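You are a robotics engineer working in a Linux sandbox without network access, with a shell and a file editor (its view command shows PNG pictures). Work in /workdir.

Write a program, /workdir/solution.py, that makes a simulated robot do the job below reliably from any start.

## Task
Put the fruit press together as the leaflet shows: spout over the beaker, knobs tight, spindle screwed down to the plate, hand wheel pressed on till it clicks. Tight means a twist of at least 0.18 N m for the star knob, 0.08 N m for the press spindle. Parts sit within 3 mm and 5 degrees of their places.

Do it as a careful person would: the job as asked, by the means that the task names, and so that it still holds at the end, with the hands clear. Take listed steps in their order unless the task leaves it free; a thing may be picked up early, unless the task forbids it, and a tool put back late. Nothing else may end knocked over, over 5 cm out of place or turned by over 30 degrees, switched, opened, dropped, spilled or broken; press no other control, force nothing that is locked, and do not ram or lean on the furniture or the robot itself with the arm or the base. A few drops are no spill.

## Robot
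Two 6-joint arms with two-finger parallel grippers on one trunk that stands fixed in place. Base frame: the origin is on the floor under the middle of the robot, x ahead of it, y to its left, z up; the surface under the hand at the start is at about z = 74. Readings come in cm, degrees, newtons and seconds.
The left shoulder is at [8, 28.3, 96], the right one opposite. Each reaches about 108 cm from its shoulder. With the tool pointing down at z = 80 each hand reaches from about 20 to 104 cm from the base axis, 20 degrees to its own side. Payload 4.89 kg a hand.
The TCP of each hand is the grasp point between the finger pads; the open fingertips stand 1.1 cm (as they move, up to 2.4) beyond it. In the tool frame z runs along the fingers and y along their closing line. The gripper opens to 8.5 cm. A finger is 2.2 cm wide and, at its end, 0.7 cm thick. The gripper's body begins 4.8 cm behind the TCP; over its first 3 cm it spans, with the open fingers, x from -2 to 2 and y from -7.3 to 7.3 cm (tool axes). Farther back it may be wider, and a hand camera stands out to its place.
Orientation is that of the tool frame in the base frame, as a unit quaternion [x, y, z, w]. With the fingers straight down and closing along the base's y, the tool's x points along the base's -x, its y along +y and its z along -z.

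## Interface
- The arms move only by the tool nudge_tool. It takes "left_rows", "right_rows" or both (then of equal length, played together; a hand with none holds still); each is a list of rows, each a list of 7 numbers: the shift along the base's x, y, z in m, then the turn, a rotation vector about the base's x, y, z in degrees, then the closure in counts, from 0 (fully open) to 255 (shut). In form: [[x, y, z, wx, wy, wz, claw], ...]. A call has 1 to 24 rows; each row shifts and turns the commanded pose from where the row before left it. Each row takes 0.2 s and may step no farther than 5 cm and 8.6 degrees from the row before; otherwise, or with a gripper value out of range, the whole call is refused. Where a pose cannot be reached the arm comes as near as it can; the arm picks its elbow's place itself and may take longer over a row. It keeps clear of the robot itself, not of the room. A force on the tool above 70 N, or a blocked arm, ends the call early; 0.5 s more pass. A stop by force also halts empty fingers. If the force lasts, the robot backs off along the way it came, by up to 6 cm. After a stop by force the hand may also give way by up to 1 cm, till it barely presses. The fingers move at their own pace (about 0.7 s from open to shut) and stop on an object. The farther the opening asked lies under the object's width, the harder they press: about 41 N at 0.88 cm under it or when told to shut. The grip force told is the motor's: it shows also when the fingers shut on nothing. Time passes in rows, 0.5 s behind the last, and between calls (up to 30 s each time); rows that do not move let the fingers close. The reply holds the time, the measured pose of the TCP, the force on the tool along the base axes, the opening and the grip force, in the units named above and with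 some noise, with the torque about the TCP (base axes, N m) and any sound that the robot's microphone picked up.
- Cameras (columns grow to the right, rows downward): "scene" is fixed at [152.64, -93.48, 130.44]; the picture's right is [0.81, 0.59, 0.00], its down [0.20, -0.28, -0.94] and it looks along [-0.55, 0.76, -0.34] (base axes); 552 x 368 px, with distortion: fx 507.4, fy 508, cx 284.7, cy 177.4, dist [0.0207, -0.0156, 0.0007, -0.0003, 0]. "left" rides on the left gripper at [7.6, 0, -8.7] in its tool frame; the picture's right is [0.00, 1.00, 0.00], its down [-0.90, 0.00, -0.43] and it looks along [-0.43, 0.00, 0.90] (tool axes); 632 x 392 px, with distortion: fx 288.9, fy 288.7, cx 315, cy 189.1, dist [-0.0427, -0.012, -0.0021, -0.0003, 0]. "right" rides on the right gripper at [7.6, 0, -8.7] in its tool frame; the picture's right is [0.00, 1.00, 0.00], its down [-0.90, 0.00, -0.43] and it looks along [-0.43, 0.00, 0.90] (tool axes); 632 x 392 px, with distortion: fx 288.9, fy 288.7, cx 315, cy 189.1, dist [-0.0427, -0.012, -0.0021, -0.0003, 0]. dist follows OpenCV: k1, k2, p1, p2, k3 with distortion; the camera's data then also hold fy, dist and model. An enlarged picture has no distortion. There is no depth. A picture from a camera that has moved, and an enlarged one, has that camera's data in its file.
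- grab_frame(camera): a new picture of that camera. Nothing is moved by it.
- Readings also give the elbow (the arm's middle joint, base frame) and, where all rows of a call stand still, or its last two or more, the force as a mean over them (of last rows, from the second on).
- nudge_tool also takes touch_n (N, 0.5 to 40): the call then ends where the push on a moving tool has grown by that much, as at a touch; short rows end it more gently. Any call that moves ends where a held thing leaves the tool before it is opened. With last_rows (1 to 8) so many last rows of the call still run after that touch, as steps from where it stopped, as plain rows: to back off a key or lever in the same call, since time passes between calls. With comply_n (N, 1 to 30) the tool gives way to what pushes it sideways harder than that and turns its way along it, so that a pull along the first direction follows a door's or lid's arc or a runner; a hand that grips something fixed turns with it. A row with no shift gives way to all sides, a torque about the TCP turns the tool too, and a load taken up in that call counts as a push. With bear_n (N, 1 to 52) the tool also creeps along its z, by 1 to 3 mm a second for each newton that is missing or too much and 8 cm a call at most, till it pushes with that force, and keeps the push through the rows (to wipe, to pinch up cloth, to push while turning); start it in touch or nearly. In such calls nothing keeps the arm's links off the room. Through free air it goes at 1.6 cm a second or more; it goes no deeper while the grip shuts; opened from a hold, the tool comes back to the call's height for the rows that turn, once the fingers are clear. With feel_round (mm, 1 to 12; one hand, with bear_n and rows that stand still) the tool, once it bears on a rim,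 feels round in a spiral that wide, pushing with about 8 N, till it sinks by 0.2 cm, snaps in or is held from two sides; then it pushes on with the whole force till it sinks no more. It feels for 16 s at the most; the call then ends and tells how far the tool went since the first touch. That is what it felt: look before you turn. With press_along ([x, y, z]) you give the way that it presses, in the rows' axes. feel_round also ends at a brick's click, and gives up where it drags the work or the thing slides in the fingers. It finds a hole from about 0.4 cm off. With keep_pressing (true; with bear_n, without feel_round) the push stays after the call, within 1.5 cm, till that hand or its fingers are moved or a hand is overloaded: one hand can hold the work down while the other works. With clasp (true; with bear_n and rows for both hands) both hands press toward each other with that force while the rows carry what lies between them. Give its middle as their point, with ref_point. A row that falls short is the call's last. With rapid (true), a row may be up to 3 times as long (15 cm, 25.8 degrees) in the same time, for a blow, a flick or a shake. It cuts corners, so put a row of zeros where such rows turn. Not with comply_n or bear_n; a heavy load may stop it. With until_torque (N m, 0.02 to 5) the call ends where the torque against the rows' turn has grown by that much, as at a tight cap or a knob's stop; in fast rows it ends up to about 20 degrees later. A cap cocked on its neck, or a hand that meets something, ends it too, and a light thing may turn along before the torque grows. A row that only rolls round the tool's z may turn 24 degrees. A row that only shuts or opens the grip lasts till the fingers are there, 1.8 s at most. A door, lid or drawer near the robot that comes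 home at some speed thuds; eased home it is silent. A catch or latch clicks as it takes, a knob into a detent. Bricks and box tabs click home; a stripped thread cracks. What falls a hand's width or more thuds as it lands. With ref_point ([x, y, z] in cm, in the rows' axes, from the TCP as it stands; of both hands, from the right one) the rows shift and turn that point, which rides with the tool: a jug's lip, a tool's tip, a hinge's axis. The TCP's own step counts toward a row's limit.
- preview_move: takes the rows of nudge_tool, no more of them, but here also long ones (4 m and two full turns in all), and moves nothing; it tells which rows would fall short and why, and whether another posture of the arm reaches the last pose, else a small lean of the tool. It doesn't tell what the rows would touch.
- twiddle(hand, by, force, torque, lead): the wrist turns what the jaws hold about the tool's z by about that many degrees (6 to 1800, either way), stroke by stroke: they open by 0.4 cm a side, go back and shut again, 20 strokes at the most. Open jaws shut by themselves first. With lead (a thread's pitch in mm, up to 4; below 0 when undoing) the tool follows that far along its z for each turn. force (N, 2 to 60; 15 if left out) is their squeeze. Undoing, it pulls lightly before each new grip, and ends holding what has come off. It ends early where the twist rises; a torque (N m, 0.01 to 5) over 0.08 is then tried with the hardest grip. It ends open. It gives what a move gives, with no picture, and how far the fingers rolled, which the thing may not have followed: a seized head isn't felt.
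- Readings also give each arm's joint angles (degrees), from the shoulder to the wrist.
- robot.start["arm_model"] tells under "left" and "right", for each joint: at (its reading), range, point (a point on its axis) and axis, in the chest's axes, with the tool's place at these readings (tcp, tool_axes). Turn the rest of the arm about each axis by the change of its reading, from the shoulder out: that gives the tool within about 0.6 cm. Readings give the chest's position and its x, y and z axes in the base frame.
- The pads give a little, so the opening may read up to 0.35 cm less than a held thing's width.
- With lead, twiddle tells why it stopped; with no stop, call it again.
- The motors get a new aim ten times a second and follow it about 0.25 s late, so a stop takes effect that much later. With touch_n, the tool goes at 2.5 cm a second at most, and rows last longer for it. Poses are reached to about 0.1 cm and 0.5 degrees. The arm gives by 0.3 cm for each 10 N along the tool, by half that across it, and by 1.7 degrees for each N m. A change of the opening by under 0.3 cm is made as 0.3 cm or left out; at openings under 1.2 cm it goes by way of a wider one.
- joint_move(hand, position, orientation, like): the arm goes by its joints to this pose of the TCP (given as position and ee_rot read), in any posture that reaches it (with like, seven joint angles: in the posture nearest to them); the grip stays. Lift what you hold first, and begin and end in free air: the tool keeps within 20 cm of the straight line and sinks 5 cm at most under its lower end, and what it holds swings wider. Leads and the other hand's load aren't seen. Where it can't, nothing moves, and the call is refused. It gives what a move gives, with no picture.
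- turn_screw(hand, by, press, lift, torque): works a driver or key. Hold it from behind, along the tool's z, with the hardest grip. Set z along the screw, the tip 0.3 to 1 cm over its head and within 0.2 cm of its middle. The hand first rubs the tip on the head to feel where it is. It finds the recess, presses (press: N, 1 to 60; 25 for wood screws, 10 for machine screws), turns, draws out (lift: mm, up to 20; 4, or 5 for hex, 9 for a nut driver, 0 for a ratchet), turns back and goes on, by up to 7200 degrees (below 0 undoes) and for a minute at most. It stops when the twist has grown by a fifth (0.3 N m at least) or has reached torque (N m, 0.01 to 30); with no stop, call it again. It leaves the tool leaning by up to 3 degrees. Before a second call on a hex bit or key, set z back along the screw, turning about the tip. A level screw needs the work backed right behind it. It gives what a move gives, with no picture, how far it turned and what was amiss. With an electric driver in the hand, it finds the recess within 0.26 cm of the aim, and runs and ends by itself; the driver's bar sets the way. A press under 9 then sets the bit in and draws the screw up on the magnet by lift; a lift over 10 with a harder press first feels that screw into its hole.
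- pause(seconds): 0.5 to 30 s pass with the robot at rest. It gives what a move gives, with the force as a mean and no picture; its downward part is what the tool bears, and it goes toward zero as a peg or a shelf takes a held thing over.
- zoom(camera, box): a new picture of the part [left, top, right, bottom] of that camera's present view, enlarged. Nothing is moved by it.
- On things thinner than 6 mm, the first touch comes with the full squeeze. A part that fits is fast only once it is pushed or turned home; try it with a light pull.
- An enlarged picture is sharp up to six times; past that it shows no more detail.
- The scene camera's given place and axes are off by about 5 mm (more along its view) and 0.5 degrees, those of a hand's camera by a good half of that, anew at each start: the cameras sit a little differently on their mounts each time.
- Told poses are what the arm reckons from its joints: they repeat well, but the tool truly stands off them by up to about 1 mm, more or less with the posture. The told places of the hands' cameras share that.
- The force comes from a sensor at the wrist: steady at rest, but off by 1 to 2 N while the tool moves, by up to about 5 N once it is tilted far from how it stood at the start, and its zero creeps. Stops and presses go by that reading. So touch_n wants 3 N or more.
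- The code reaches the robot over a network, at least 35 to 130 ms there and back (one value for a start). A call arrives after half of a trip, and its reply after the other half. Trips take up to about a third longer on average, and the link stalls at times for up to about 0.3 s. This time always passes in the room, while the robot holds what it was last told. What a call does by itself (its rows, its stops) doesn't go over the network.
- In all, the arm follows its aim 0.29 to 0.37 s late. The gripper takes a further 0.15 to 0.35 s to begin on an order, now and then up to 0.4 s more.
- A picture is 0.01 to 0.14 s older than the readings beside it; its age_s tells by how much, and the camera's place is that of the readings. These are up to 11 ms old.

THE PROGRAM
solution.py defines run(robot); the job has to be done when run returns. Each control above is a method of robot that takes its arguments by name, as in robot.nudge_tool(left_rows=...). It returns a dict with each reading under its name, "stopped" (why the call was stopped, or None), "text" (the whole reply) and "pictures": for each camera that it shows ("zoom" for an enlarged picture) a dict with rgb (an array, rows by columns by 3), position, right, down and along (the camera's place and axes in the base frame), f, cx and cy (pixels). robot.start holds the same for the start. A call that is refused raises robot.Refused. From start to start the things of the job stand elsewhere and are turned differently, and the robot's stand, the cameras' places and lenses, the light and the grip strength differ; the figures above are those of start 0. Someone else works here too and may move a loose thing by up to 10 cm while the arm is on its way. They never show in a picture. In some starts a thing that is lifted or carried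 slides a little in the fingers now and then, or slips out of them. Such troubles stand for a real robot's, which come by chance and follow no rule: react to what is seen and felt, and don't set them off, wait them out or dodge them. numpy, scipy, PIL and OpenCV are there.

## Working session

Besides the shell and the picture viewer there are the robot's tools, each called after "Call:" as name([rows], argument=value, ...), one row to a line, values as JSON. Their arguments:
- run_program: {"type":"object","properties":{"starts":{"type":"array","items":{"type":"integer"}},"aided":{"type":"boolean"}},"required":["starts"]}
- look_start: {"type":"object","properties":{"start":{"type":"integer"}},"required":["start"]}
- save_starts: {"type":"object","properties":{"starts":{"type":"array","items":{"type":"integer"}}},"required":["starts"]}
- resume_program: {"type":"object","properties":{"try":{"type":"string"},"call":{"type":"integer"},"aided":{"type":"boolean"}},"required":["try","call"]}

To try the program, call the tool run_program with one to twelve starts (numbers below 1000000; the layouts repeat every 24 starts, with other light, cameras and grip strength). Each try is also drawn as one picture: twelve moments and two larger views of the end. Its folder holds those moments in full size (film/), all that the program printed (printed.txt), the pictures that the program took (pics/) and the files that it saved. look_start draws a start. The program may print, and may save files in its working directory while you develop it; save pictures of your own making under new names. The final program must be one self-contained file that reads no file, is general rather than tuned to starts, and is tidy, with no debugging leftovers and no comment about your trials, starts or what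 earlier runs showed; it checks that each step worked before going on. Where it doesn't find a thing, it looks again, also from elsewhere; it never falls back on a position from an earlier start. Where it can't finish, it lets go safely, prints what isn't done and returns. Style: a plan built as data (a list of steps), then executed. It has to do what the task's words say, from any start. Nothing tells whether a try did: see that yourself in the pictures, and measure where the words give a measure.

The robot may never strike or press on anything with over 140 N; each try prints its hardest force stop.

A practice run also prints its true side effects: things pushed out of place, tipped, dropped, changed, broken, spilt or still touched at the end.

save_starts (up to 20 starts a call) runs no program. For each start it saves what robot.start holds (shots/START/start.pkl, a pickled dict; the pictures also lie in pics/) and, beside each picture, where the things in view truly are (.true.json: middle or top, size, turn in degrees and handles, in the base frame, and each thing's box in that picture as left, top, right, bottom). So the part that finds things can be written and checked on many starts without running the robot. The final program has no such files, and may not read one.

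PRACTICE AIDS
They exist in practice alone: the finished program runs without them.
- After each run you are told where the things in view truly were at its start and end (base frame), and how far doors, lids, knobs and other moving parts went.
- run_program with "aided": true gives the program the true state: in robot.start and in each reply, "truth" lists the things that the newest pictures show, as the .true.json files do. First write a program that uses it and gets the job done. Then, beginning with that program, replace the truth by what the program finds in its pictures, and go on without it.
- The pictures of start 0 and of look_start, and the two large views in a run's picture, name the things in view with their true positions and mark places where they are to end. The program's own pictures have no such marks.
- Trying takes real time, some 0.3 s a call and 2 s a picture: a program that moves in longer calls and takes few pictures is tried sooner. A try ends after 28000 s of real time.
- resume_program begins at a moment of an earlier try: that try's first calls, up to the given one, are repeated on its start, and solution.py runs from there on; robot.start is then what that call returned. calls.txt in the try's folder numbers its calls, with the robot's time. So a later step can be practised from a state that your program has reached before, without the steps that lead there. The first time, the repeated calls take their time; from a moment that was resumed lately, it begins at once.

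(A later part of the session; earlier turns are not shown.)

```bash
cd /workdir && ls && wc -l src/*.py exp/hooks.py && cat src/00_head.py src/10_geometry.py src/20_parts.py
```

```text
data
exp
pics
runs
shots
solution.py
src
start0
tmp
   13 src/00_head.py
  186 src/10_geometry.py
  172 src/20_parts.py
  172 src/30_vision.py
  201 src/35_search.py
   81 src/40_arm.py
  170 src/45_hand.py
  123 src/50_grips.py
  236 src/60_bench.py
  323 src/70_job.py
   95 exp/hooks.py
 1772 total
"""Puts the fruit press together in the leaflet's order.

Lengths are in cm, angles in degrees and forces in N. A pose is a 4 x 4 matrix.
"""
import itertools
from dataclasses import dataclass, field

import cv2
import numpy as np
from scipy import ndimage
from scipy.spatial.distance import cdist
from scipy.spatial.transform import Rotation

# ---------------------------------------------------------------- geometry

X, Y, Z = np.eye(3)
inv = np.linalg.inv
norm = np.linalg.norm


def unit(v):
    return v / np.maximum(norm(v, axis=-1, keepdims=True), 1e-9)


def shift(x, y, z):
    pose = np.eye(4)
    pose[:3, 3] = x, y, z
    return pose


def turn(axis, degrees=1.0):
    """The pose that turns by the rotation vector axis * degrees."""
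    pose = np.eye(4)
    pose[:3, :3] = cv2.Rodrigues(np.radians(degrees) * np.asarray(axis, float))[0]
    return pose


def place_of(pose):
    return pose[:3, 3]


def put_at(pose, point):
    return shift(*(point - place_of(pose))) @ pose


def apply(pose, points):
    return points @ pose[:3, :3].T + pose[:3, 3]


def rotation_of(pose):
    return Rotation.from_matrix(pose[:3, :3]).as_rotvec(degrees=True)


def yaw_of(pose):
    return np.degrees(np.arctan2(pose[1, 0], pose[0, 0]))


def angle_between(a, b):
    return np.degrees(np.arctan2(norm(np.cross(a, b)), a @ b))


def tilt_of(pose):
    return angle_between(pose[:3, 2], Z)


def wrap(degrees, period=360.0):
    return (degrees + period / 2) % period - period / 2


def difference(start, end):
    """The shift and the rotation vector, in base axes, from one pose to another."""
    return place_of(end) - place_of(start), rotation_of(end @ inv(start))


def slab(start, step, low, high):
    """Where the rays start + t * step enter and leave the range low..high."""
    step = np.where(np.abs(step) < 1e-9, 1e-9, step)
    a, b = (low - start) / step, (high - start) / step
    return np.minimum(a, b), np.maximum(a, b)


class Tube:
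    """An upright cylinder, hollow if it has a bore."""

    def __init__(self, radius, low, high, bore=0.0, at=(0.0, 0.0)):
        self.radius, self.low, self.high, self.bore = radius, low, high, bore
        self.at = np.array(at)
        self.extent = np.hypot(norm(at) + radius, max(-low, high))

    def distance(self, points):
        r = np.hypot(points[:, 0] - self.at[0], points[:, 1] - self.at[1])
        side = np.maximum(r - self.radius, self.bore - r) if self.bore else r - self.radius
        end = np.maximum(points[:, 2] - self.high, self.low - points[:, 2])
        return np.where((side > 0) & (end > 0), np.hypot(side, end), np.maximum(side, end))

    def blocks(self, points, rays):
        near, far = slab(points[:, 2], rays[:, 2], self.low, self.high)
        p, d = points[:, :2] - self.at, rays[:, :2]
        a, b = (d * d).sum(1) + 1e-12, (p * d).sum(1)
        root = np.sqrt(np.maximum(b * b - a * ((p * p).sum(1) - self.radius ** 2), 0))
        near = np.maximum(np.maximum(near, 0), (-b - root) / a)
        far = np.minimum(np.minimum(far, 1), (-b + root) / a)
        widest = np.maximum(norm(p + near[:, None] * d, axis=1), norm(p + far[:, None] * d, axis=1))
        return (near < far) & (widest >= self.bore)


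class Box:
    """A box along the axes, given by its range on each of them."""

    def __init__(self, x, y, z):
        self.low, self.high = np.sort(np.array([x, y, z], float)).T
        self.extent = norm(np.maximum(-self.low, self.high))

    def distance(self, points):
        outside = np.maximum(points - self.high, self.low - points)
        return norm(np.maximum(outside, 0), axis=1) + np.minimum(outside.max(1), 0)

    def blocks(self, points, rays):
        near, far = slab(points, rays, self.low, self.high)
        return np.maximum(near.max(1), 0) < np.minimum(far.min(1), 1)


class Balls:
    """Several balls."""

    def __init__(self, centres, radii):
        self.centres, self.radii = centres, radii
        self.extent = (norm(centres, axis=1) + radii).max()

    def distance(self, points):
        return (cdist(points, self.centres) - self.radii).min(1)

    def blocks(self, points, rays):
        toward = self.centres - points[:, None]
        along = np.clip((toward * rays[:, None]).sum(2) / (rays * rays).sum(1)[:, None], 0, 1)
        return (norm(toward - along[..., None] * rays[:, None], axis=2) < self.radii).any(1)


def circle(radius, at=(0.0, 0.0), lobes=0, depth=0.0, hole=False):
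    """Points and outward normals of a circle, which may be scalloped into lobes."""
    count = 12 * int(np.clip(np.ceil(radius * 1.5), 2, 8)) + 6 * lobes
    angle = (np.arange(count) + 0.5) * 2 * np.pi / count
    r = radius - depth * (1 - np.cos(lobes * angle)) / 2
    slope = depth * lobes * np.sin(lobes * angle) / 2
    out = np.stack([np.cos(angle), np.sin(angle)], 1)
    normals = unit(r[:, None] * out + slope[:, None] * out[:, ::-1] * [-1, 1])
    return at + r[:, None] * out, -normals if hole else normals


def polygon(corners, step=0.5, spare=0.2):
    """Points and outward normals of an anticlockwise polygon, sparing its corners."""
    corners = np.array(corners, float)
    points, normals = [], []
    for a, b in zip(corners, np.roll(corners, -1, 0)):
        length, way = norm(b - a), unit(b - a)
        for s in np.linspace(spare, length - spare, max(4, int(length / step))):
            points.append(a + s * way)
            normals.append([way[1], -way[0]])
    return np.array(points), np.array(normals)


def rectangle(x, y, **spacing):
    return polygon([(x[0], y[0]), (x[1], y[0]), (x[1], y[1]), (x[0], y[1])], **spacing)


class Wall:
    """An outline drawn up from low to high, whose edges are sought in pictures.

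    With a colour only its silhouette counts, as the place where that colour ends.
    """

    def __init__(self, outline, low, high, colour=None, fillet=0.0, use="top bottom sides"):
        points, normals = outline
        self.normals = np.c_[normals, np.zeros(len(normals))]
        self.points = np.c_[points, np.zeros(len(points))]
        self.low, self.high, self.colour, self.fillet, self.use = low, high, colour, fillet, use

    def edges(self, eye):
        """Yields edge points as seen from eye, and the outward directions across them."""
        for name, height, up in ("top", self.high, Z), ("bottom", self.low, -Z):
            if name in self.use:
                core = self.points + height * Z - self.fillet * (self.normals + up)
                sight = unit(eye - core)
                across = unit(np.cross(np.cross(self.normals, Z), sight))
                across *= np.sign((across * (self.normals + up)).sum(1) + 1e-9)[:, None]
                side, end = (sight * self.normals).sum(1) > 0, sight @ up > 0
                shown = side ^ end if self.colour else side | end
                yield (core + self.fillet * across)[shown], across[shown]
        if "sides" in self.use:
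            facing = ((eye - self.points) * self.normals).sum(1)
            count = int(np.clip((self.high - self.low) / 0.2, 4, 16))
            heights = np.linspace(self.low + self.fillet, self.high - self.fillet, count + 2)[1:-1]
            for i in np.flatnonzero(facing * np.roll(facing, 1) < 0):
                share = facing[i] / (facing[i] - facing[i - 1])
                point = self.points[i] + share * (self.points[i - 1] - self.points[i])
                across = unit(np.cross(Z, eye - point))
                across *= np.sign(across @ (self.normals[i] + self.normals[i - 1]))
                yield point + heights[:, None] * Z, np.tile(across, (count, 1))

# ---------------------------------------------------------------- the parts

@dataclass
class Shape:
    """Solids that take up room, walls that show as edges, and (shape, pose) members."""

    solids: list = ()
    walls: list = ()
    members: list = ()

    @property
    def extent(self):
        return max([solid.extent for solid in self.solids]
                   + [shape.extent + norm(place_of(pose)) for shape, pose in self.members])

    @property
    def corners(self):
        return np.concatenate([wall.points + height * Z for wall in self.walls for height in (wall.low, wall.high)])

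    def distance(self, points):
        return np.min([solid.distance(points) for solid in self.solids]
                      + [shape.distance(apply(inv(pose), points)) for shape, pose in self.members], axis=0)

    def blocks(self, points, eye):
        blocked = np.zeros(len(points), bool)
        for solid in self.solids:
            blocked |= solid.blocks(points, eye - points)
        for shape, pose in self.members:
            back = inv(pose)
            blocked |= shape.blocks(apply(back, points), apply(back, eye))
        return blocked

    def edges(self, eye):
        for wall in self.walls:
            for points, across in wall.edges(eye):
                yield points, across, np.full(len(points), wall)
        for shape, pose in self.members:
            for points, across, walls in shape.edges(apply(inv(pose), eye)):
                yield apply(pose, points), across @ pose[:3, :3].T, walls


def fingertip(gap):
    """How far the fingertips stand beyond the TCP at an opening."""
    return np.sqrt(5.75 ** 2 - (gap / 2 - 0.55) ** 2) - 3.3


TABLE = 74.0
BOARD = 0.8
POST_X = 8.5
RING_Y = -10.0
POSTS = [(-POST_X, 0.0), (POST_X, 0.0)]
LUGS = list(itertools.product((-4.2, 4.2), repeat=2))
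HOLDER = (0.0, -4.0)
LEAFLET_FACE = shift(0, -9.6, 0.5) @ turn(X, 62.8)
FOOT_CORNERS = [(10.5, -4), (10.5, 4), (4, 7), (-4, 7), (-10.5, 4), (-10.5, -4), (-3.5, -13.6), (3.5, -13.6)]

SHAPES = {
    "foot": Shape(
        [Box((-10.5, 10.5), (-4, 4), (0, 1.0)), Tube(7, 0, 1.0), Tube(7, 0, 1.0, at=(0, -6.5)),
         Tube(4.25, 0, 4.0), Tube(4.25, 0, 4.7, bore=3.8)]
        + [Tube(r, 0, top, at=at) for at in POSTS for r, top in ((1.15, 1.8), (0.78, 14.0), (0.38, 16.4))],
        [Wall(polygon(FOOT_CORNERS, 0.7, 1.0), 0.1, 1.05, "red", 0.15),
         Wall(circle(4.21), 1.8, 4.75, use="top"), Wall(circle(3.8, hole=True), 4.0, 4.6, use="top"),
         Wall(circle(2.76, (0, RING_Y), hole=True), 1.0, 1.22, use="top")]
        + [Wall(circle(1.22, at), 1.0, 1.9, "steel", use="top") for at in POSTS]
        + [Wall(circle(0.8, at), 2.2, 14.0, use="top sides") for at in POSTS]
        + [Wall(circle(0.39, at), 14.1, 16.3, use="sides") for at in POSTS]),
    "beaker": Shape(
        [Tube(2.5, 0, 3.4, bore=2.35), Tube(2.5, 0, 0.2)],
        [Wall(circle(2.5), 0, 3.4, fillet=0.1), Wall(circle(2.32, hole=True), 0.2, 3.4, use="top")]),
    "pan": Shape(
        [Tube(3.5, 0, 0.6), Tube(6.5, 0.6, 1.0), Tube(6.5, 0.6, 2.7, bore=6.35), Box((-0.8, 0.8), (-9.7, -6.4), (0.9, 1.0))]
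        + [Box((x - 0.02, x + 0.02), (-9.7, -6.4), (1.0, 1.75)) for x in (-0.85, 0.85)]
        + [Tube(0.45, 1.0, 2.0, at=at) for at in LUGS],
        [Wall(circle(6.59), 0.7, 2.7), Wall(circle(6.28, hole=True), 1.1, 2.7, use="top"), Wall(circle(3.6), 0, 0.6, use="bottom"),
         Wall(polygon([(-0.85, -9.8), (0.85, -9.8)], 0.15), 1.0, 1.05, use="top")]
        + [Wall(polygon([(x, -9.8), (x, -6.7)], 0.2), 1.03, 1.8, use="top bottom") for x in (-0.85, 0.85)]),
    "basket": Shape(
        [Tube(5.15, 0, 6.95, bore=4.75), Tube(5.15, 0, 4.7)],
        [Wall(circle(5.24), 0, 6.95, use="top bottom"), Wall(circle(4.72, hole=True), 4.8, 6.95, use="top"),
         Wall(circle(5.38), 0.85, 1.85, use="top bottom"), Wall(circle(5.38), 5.2, 6.2, use="top bottom")]),
    "plate": Shape(
        [Tube(4.55, 0, 1.0), Tube(1.9, 0, 1.2), Tube(1.3, 0, 3.2)],
        [Wall(circle(4.55), 0, 1.0, "wood", 0.1), Wall(circle(1.9), 1.0, 1.2, "steel", use="top bottom"),
         Wall(circle(1.29), 1.2, 3.2, fillet=0.1, use="top sides")]),
    "beam": Shape(
        [Box((-10, 10), (-1.5, 1.5), (0, 1.35))],
        [Wall(rectangle((-10.05, 10.05), (-1.53, 1.53), step=0.35), 0, 1.35, "red", use="top bottom"),
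         Wall(circle(0.71, hole=True), 0, 1.35, use="top")]
        + [Wall(circle(0.44, at, hole=True), 0, 1.35, use="top") for at in POSTS]),
    "knob": Shape(
        [Tube(0.85, 0, 0.8), Tube(1.55, 0.85, 2.05)],
        [Wall(circle(1.75, lobes=6, depth=0.27), 0.82, 2.08, "dark", 0.2), Wall(circle(0.85), 0, 0.8, "dark", use="bottom sides")]),
    "spindle": Shape(
        [Tube(0.65, 0, 5.7), Tube(1.45, 5.7, 6.9), Tube(0.5, 6.9, 8.1)],
        [Wall(circle(0.69), 0, 5.7, fillet=0.1, use="bottom sides"), Wall(circle(1.48), 5.72, 6.95, "brass"),
         Wall(circle(0.5), 6.9, 8.12, fillet=0.1, use="top sides")]),
    "wheel": Shape(
        [Tube(1.27, 0, 2.75), Tube(3.82, 0.4, 1.05, bore=3.18)],
        [Wall(circle(3.94), 0.27, 1.18, "dark", 0.45, "top bottom"), Wall(circle(3.03, hole=True), 0.27, 1.18, "dark", 0.45, "top bottom"),
         Wall(circle(1.28), 1.0, 2.76, fillet=0.1, use="top sides")]),
    "wide board": Shape(
        [Box((-11, 11), (-15.5, 15.5), (0, BOARD)), Tube(1.6, 0, 3.2, bore=0.8, at=HOLDER)]
        + [Box((x - 0.4, x + 0.4), (10.8, 14.8), (0, 1.6)) for x in (-4.5, 4.5)],
        [Wall(rectangle((-11, 11), (-15.5, 15.5), step=1.0), 0, BOARD, "blue", use="top bottom"),
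         Wall(circle(1.6, HOLDER), BOARD, 3.2, "wood", 0.1), Wall(circle(0.82, HOLDER, hole=True), BOARD, 3.2, use="top")]),
    "narrow board": Shape(
        [Box((-7.5, 7.5), (-15.5, 15.5), (0, BOARD))],
        [Wall(rectangle((-7.5, 7.5), (-15.5, 15.5), step=1.0), 0, BOARD, "blue", use="top bottom")]),
    "leaflet": Shape(
        [Box((-21, 21), (0, 10), (0, 18))], members=[(Shape([Box((-21.5, 21.5), (0, 30), (-1, 0.5))]), LEAFLET_FACE)]),
}


@dataclass
class Site:
    """A place to grip: the jaws close along its y, their tips one of the depths beyond it, leaning by up to steepest."""

    pose: np.ndarray
    width: float
    depths: tuple
    steepest: int
    cost: float = 0.0


def rim_sites(radius, height, bearings, *grip):
    return [Site(turn(Z, bearing) @ shift(0, radius, height) @ turn(Z, flip), *grip)
            for bearing in bearings for flip in (0, 180)]


@dataclass
class Kind:
    """A kind of thing: its shape, how it may lie, the turns that leave it alike, and where to grip it."""

    name: str
    middle: float = 0.0
    leanings: tuple = (0, 10)
    spins: tuple = (0,)
    perch: float = BOARD
    period: int = 15
    rests: tuple = (0,)
    sites: list = ()

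    @property
    def shape(self):
        return SHAPES[self.name]

    @property
    def turns(self):
        return np.array([turn(Z, yaw) for yaw in range(0, 360, self.period)])


KINDS = {kind.name: kind for kind in [
    Kind("leaflet"),
    Kind("foot", leanings=(0, 10, (-6, -3, 0, 3, 6)), perch=0),
    Kind("wide board", leanings=(0, 10, (-2, 0, 2, 178, 180, 182)), perch=0),
    Kind("narrow board", leanings=(0, 10, (-2, 0, 2)), perch=0),
    Kind("beaker", 2.8, (180, 15), sites=[Site(shift(0, 0, 2.2), 5.0, (1.0, 0.5), 150)]),
    Kind("pan", 2.5, (18, 6), range(-180, 180, 2), period=360,
         sites=rim_sites(6.44, 2.0, (0, 18, -18, 72, -72, 108, -108, 157, -157), 0.45, (0.8, 0.5, 0.3), 30)),
    Kind("basket", 6.5, (18, 6), sites=rim_sites(5.02, 6.1, [0], 0.75, (1.0, 0.7), 45)),
    Kind("plate", 1.0, (180, 12), sites=[Site(shift(0, 0, 2.3), 2.58, (0.9, 0.6, 0.3), 45)]),
    Kind("beam", 1.4, (15, 5, (-4, -2, 0, 2, 4)), perch=2 * BOARD, period=180,
         sites=[Site(shift(x, 0, 0.7), 3.0, (0.9, 0.5, 0.25), 45, abs(x)) for x in (0, 2.5, -2.5, 6, -6)]),
    Kind("knob", 1.3, (180, 18, (0, 20, 40)), range(-30, 30, 6), sites=[Site(shift(0, 0, 1.45), 3.5, (0.9, 0.6, 0.3), 150)]),
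    Kind("spindle", 6.3, (108, 9), rests=(81,),
         sites=[Site(shift(0, 0, 6.33), 2.96, (1.0, 0.7, 0.4), 105), Site(shift(0, 0, 7.3), 2.96, (0.9,), 105, 5),
                Site(shift(0, 0, 3.2), 1.38, (0.7, 0.4), 105, 4), Site(shift(0, 0, 1.2), 1.38, (0.5,), 90, 6)]),
    Kind("wheel", 0.8, (180, 12), sites=[Site(shift(0, 0, 2.05), 2.56, (0.8, 0.5), 30)]),
]}
KINDS["first knob"] = KINDS["second knob"] = KINDS.pop("knob")
```

```bash
cd /workdir && cat src/60_bench.py
```

```text
# ---------------------------------------------------------------- keeping track of the table

LOOKOUT = shift(*place_of(CAMERA)) @ turn(Y, -15)
BOARDS = ("wide board", "narrow board")
PARTS = ("pan", "basket", "plate", "beam", "wheel", "spindle", "first knob", "second knob", "beaker")
ON_THE_TABLE = (0.5, 0.5, 0.03, 0.02, 0.02, 3)
NEAR_BY = (0.4, 0.4, 0.05, 0.5, 0.5, 3)
CAMERA_DOUBT = (0.15, 0.15, 0.08, 0.15, 0.15, 0.2)

# Rounds of looks over the table, as the left camera's x, y, lean and roll; the right camera mirrors them.
SURVEYS = [[(68, 2, 8, 90), (68, 44, -8, -90)], [(45, 8, 8, 90), (78, 28, -3, -90)]]


def gazing(point, distance, bearing, slant, roll):
    """The tool pose whose camera looks at a point from a distance."""
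    return shift(*point) @ turn(Z, bearing) @ turn(Y, slant) @ turn(Z, roll) @ shift(0, 0, distance) @ DOWN @ inv(LOOKOUT)


def overhead(side, x, y, lean, roll):
    return mirrored(shift(x, y, TABLE + 58) @ turn(X, lean) @ turn(Z, roll) @ DOWN @ shift(*-place_of(CAMERA)), side)


def middle_of(shape, pose):
    return apply(pose, shape.corners).mean(0)


class Bench:
    """The hands, and what their cameras have shown: the places of things, and the parts' poses on the foot."""

    def __init__(self, robot):
        self.hands = {1: Hand(robot, "left", 1), -1: Hand(robot, "right", -1)}
        self.places, self.fitted = {}, {}
        self.calibrated = False

    def shape_of(self, name, but=()):
        shape = KINDS[name].shape
        if name != "foot":
            return shape
        return Shape(shape.solids, shape.walls, [(KINDS[part].shape, pose) for part, pose in self.fitted.items() if part not in but])

    def things(self, but=()):
        return [(self.shape_of(name, but), pose) for name, pose in self.places.items() if name not in but]

    def obstacles(self, but=()):
        """The things, the table, and whatever may stand low on either side of the work."""
        lane = abs(self.places["wide board"][1, 3]) + 34 if "wide board" in self.places else 54
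        furniture = [Box((-99, 199), (-199, 199), (0, TABLE))]
        furniture += [Box((-99, 199), (side * lane, side * 199), (0, TABLE + 30)) for side in self.hands]
        return [(Shape(furniture), np.eye(4)), *self.things(but)]

    def travel(self, hand, goal):
        hand.travel(goal, [*self.obstacles(), self.hands[-hand.side].solid()])

    def go_to_best(self, hand, poses, costs):
        """Goes to the cheapest pose that has a free way to it and tells which that is."""
        for index in np.argsort(costs)[:8]:
            if np.isfinite(costs[index]):
                try:
                    self.travel(hand, poses[index])
                    return index
                except NoWay:
                    continue
        raise NoWay(f"the {hand.name} hand cannot get where it is needed")

    def view_costs(self, hand, poses, name, point):
        """How awkward it is to look at a thing from each pose, and the joint angles there."""
        joints = joints_for(poses, hand.side)
        costs, reached = np.full(len(poses), np.inf), np.isfinite(joints[:, 0])
        if reached.any():
            obstacles = [*self.obstacles(), self.hands[-hand.side].solid()]
            share = room(joints[reached], hand.side, hand_balls(WIDE_OPEN), obstacles, extra=2.5)
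            costs[reached] = np.where(share > 0.3, 30 * (1 - share), np.inf)
        eyes = carried(poses, place_of(CAMERA)[None])[:, 0]
        for aside in ring(2.5, 0, 4):
            costs += 20 * Shape(members=self.things([name])).blocks(np.tile(point + aside, (len(eyes), 1)), eyes)
        return costs, np.nan_to_num(joints)

    def park(self, hand):
        """Brings a hand to its own side, where it is out of the way and sees the press."""
        if not hand.parked:
            foot = place_of(self.places["foot"])
            poses = np.array([gazing(foot + 12 * Z, distance, hand.side * bearing, 56, roll)
                              for distance in (54, 60) for bearing in range(90, 140, 10) for roll in (150, 180, 210)])
            costs, _ = self.view_costs(hand, poses, "foot", foot + 5 * Z)
            hand.asked = WIDE_OPEN
            self.go_to_best(hand, poses, costs + np.arange(len(poses)) / 10)
            hand.parked = True

    def look_round(self, hand, name, point, radius, distance, count):
        """Enlarged views of a ball round the point, from directions and with rolls that differ."""
        self.park(self.hands[-hand.side])
        hand.asked = WIDE_OPEN
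        angles = itertools.product(range(0, 360, 30), (12, 25, 38), range(0, 360, 45))
        poses = np.array([gazing(point, distance, *each) for each in angles])
        costs, joints = self.view_costs(hand, poses, name, point)
        ways = unit(carried(poses, place_of(CAMERA)[None])[:, 0] - point)
        views = []
        for _ in range(count):
            index = self.go_to_best(hand, poses, costs + np.abs(joints - hand.joints).max(1) / 8)
            views.append(hand.picture(point, radius))
            costs += 60 * np.exp(-(norm(ways - ways[index], axis=1) / 0.55) ** 2)
            costs += 20 * (count - 2) * np.exp(-((joints[:, 5] - joints[index, 5]) / 80) ** 2)
        return views

    def survey(self, stations):
        """Views of the whole table from above, each with the hand that took it."""
        views = []
        for hand in sorted(self.hands.values(), key=lambda hand: hand.side * hand.pose[1, 3]):
            hand.asked = WIDE_OPEN
            if "leaflet" not in self.places and hand.pose[2, 3] < TABLE + 44:
                hand.straight(shift(0, 0, TABLE + 44 - hand.pose[2, 3]) @ hand.pose, ROW_SHIFT)
            if hand.side * hand.pose[1, 3] < 30:
                self.travel(hand, overhead(hand.side, *stations[-1]))
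        for hand, station in itertools.product(self.hands.values(), stations):
            self.travel(hand, overhead(hand.side, *station))
            views += [(hand, hand.picture(np.array([x, 23 * hand.side, TABLE]), 24)) for x in (47, 90)]
        return views

    def locate(self, name, views):
        """Finds one of the large things in views from afar."""
        kind, screens = KINDS[name], self.things(PARTS)
        spots = Chart(views, (70, 0), 52, screens).spots(name, 3)
        if kind.shape.walls:
            spots = [Sighting(views, self.shape_of(name), place_of(spot), screens).resting(kind, spot) for spot, _ in spots]
        pose, score = max(spots, key=likeliness)
        if score > 0.35:
            self.places[name] = shift(*place_of(pose)[:2], TABLE) @ turn(Z, yaw_of(pose))

    def calibrate_cameras(self):
        for hand in self.hands.values():
            foot = self.places["foot"]
            views = self.look_round(hand, "foot", apply(foot, np.array([0, -2, 4])), 14, 34, 5)
            mount, pose, score = calibrate(views, self.shape_of("foot"), foot)
            if score < 0.4:
                del self.places["foot"]
                raise Trouble("the foot is not where it was seen")
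            hand.mount, self.places["foot"] = mount, pose
        self.calibrated = True

    def taken(self, point):
        """Whether a place on the table is that of a part already found."""
        return any(norm((middle_of(shape, pose) - point)[:2]) < 2 or shape.distance(apply(inv(pose), point + 1.5 * Z[None]))[0] < 0.3
                   for shape, pose in self.things(["leaflet", "foot", *BOARDS]))

    def likely_spots(self, chart, kind, floors=(0,)):
        """Where a part may rest on the table or, above that, on the press; the likeliest first."""
        spots = [spot for marks in MARKS if marks.endswith(kind.name) for floor in floors for spot in chart.spots(marks, 6, floor)]
        return [pose for pose, score in sorted(spots, key=likeliness, reverse=True)
                if score > 0.1 and not self.taken(place_of(pose)) and (pose[2, 3] == TABLE or self.near_press(place_of(pose)))]

    def near_press(self, point):
        return norm((point - place_of(self.places["foot"]))[:2]) < 13

    def inspect(self, name, point):
        """Looks closely for a part near a point and tells whether it is there."""
        kind = KINDS[name]
        hand = self.hands[1 if point[1] > 0 else -1]
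        try:
            views = self.look_round(hand, name, point + 2 * Z, max(8.0, kind.shape.extent + 1), 28, 2)
        except NoWay:
            return False
        spots = self.likely_spots(Chart(views, point, 14), kind, range(17 if self.near_press(point) else 1))
        for spot in [spot for spot in spots if norm((place_of(spot) - point)[:2]) < 9][:3]:
            pose, score = Sighting(views, kind.shape, place_of(spot), self.things(BOARDS)).resting(kind, spot)
            if score > 0.5:
                self.places[name] = pose
                return True
        return False

    def still_there(self, name, views, within):
        """Whether the views show a thing where it was last seen."""
        known = self.places[name]
        pose, score = fit(views, self.shape_of(name), known, NEAR_BY, 0.5, self.things([name]))
        way, rotation = difference(known, pose)
        return score > 0.3 and norm(way) < within and norm(rotation) < 12 * within

    def take_stock(self, needed):
        """Looks over the table for all that is missing or has moved, till the needed things are found."""
        for stations in SURVEYS:
            taken_by = self.survey(stations)
            views = [view for _, view in taken_by]
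            for name in ("foot", *BOARDS, *PARTS):
                if name in self.places and not self.still_there(name, views, 0.5):
                    del self.places[name]
            for name in ("leaflet", "foot", *BOARDS):
                if name not in self.places:
                    self.locate(name, views)
            if "foot" not in self.places:
                continue
            if not self.calibrated:
                self.calibrate_cameras()
                for hand, view in taken_by:
                    view.pose = view.told @ hand.mount
                for name in self.places.keys() & BOARDS:
                    self.places[name] = fit(views, SHAPES[name], self.places[name], ON_THE_TABLE, 0.8, self.things([name]))[0]
            chart = Chart(views, (70, 0), 52, self.things(["foot", *BOARDS, *PARTS]))
            for name in PARTS:
                if name not in self.places and name not in self.fitted:
                    any(self.inspect(name, place_of(spot)) for spot in self.likely_spots(chart, KINDS[name])[:3])
            if all(name in self.places for name in needed):
                return
        raise Trouble(f"found no {', '.join(name for name in ('foot', *needed) if name not in self.places)}")

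    def watch(self, hand, name, guess):
        """Both cameras' views of a part at the press, each set right by the press itself."""
        other, press = self.hands[-hand.side], self.shape_of("foot", [name])
        screens = [(KINDS[name].shape, guess), *self.things(["foot"])]
        hand.rest(1)
        views = [hand.picture(), other.picture((2 * place_of(guess) + place_of(self.places["foot"]) + 6 * Z) / 3, 13)]
        views[1].screens.append(hand.solid())
        foot, score = fit(views, press, self.places["foot"], ON_THE_TABLE, 0.7, screens)
        if score < 0.35:
            raise Moved("foot")
        self.places["foot"] = foot = shift(*place_of(foot)[:2], TABLE) @ turn(Z, yaw_of(foot))
        for view in views:
            view.pose = foot @ inv(fit([view], press, foot, CAMERA_DOUBT, 0.3, screens)[0]) @ view.pose
        return views

    def free_spots(self, name):
        """Points on flat, free ground between the things where a part has room to be put down."""
        radius = norm(KINDS[name].shape.corners[:, :2], axis=1).max()
        foot, spots = place_of(self.places["foot"]), []
        boards = [(SHAPES[board], self.places[board]) for board in BOARDS if board in self.places]
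        known = np.concatenate([apply(pose, shape.corners) for shape, pose in self.things(["leaflet"])])
        hull = cv2.convexHull(known[:, :2].astype(np.float32))
        for x, y in itertools.product(foot[0] + np.arange(-24, 25, 2), np.arange(-36, 37, 2)):
            on_board = clearance(ring(min(radius, 4.5) + 1, TABLE + BOARD / 2, at=(x, y)), boards) < 0
            point = np.array([x, y, TABLE + BOARD * on_board[0]])
            free = clearance(point[None] + Z, self.things([name, *BOARDS]))[0]
            over = clearance(np.concatenate([ring(r, TABLE + 1.5, 24, (x, y)) for r in np.arange(0, radius + 2.5, 0.7)]), boards)
            if on_board.all() == on_board.any() and free > radius + 2 and over.min() > 0.3 \
                    and cv2.pointPolygonTest(hull, (float(x), float(y)), True) > 2:
                spots.append((min(free - radius, 6), point))
        return [point for _, point in sorted(spots, key=lambda spot: -spot[0])]
```

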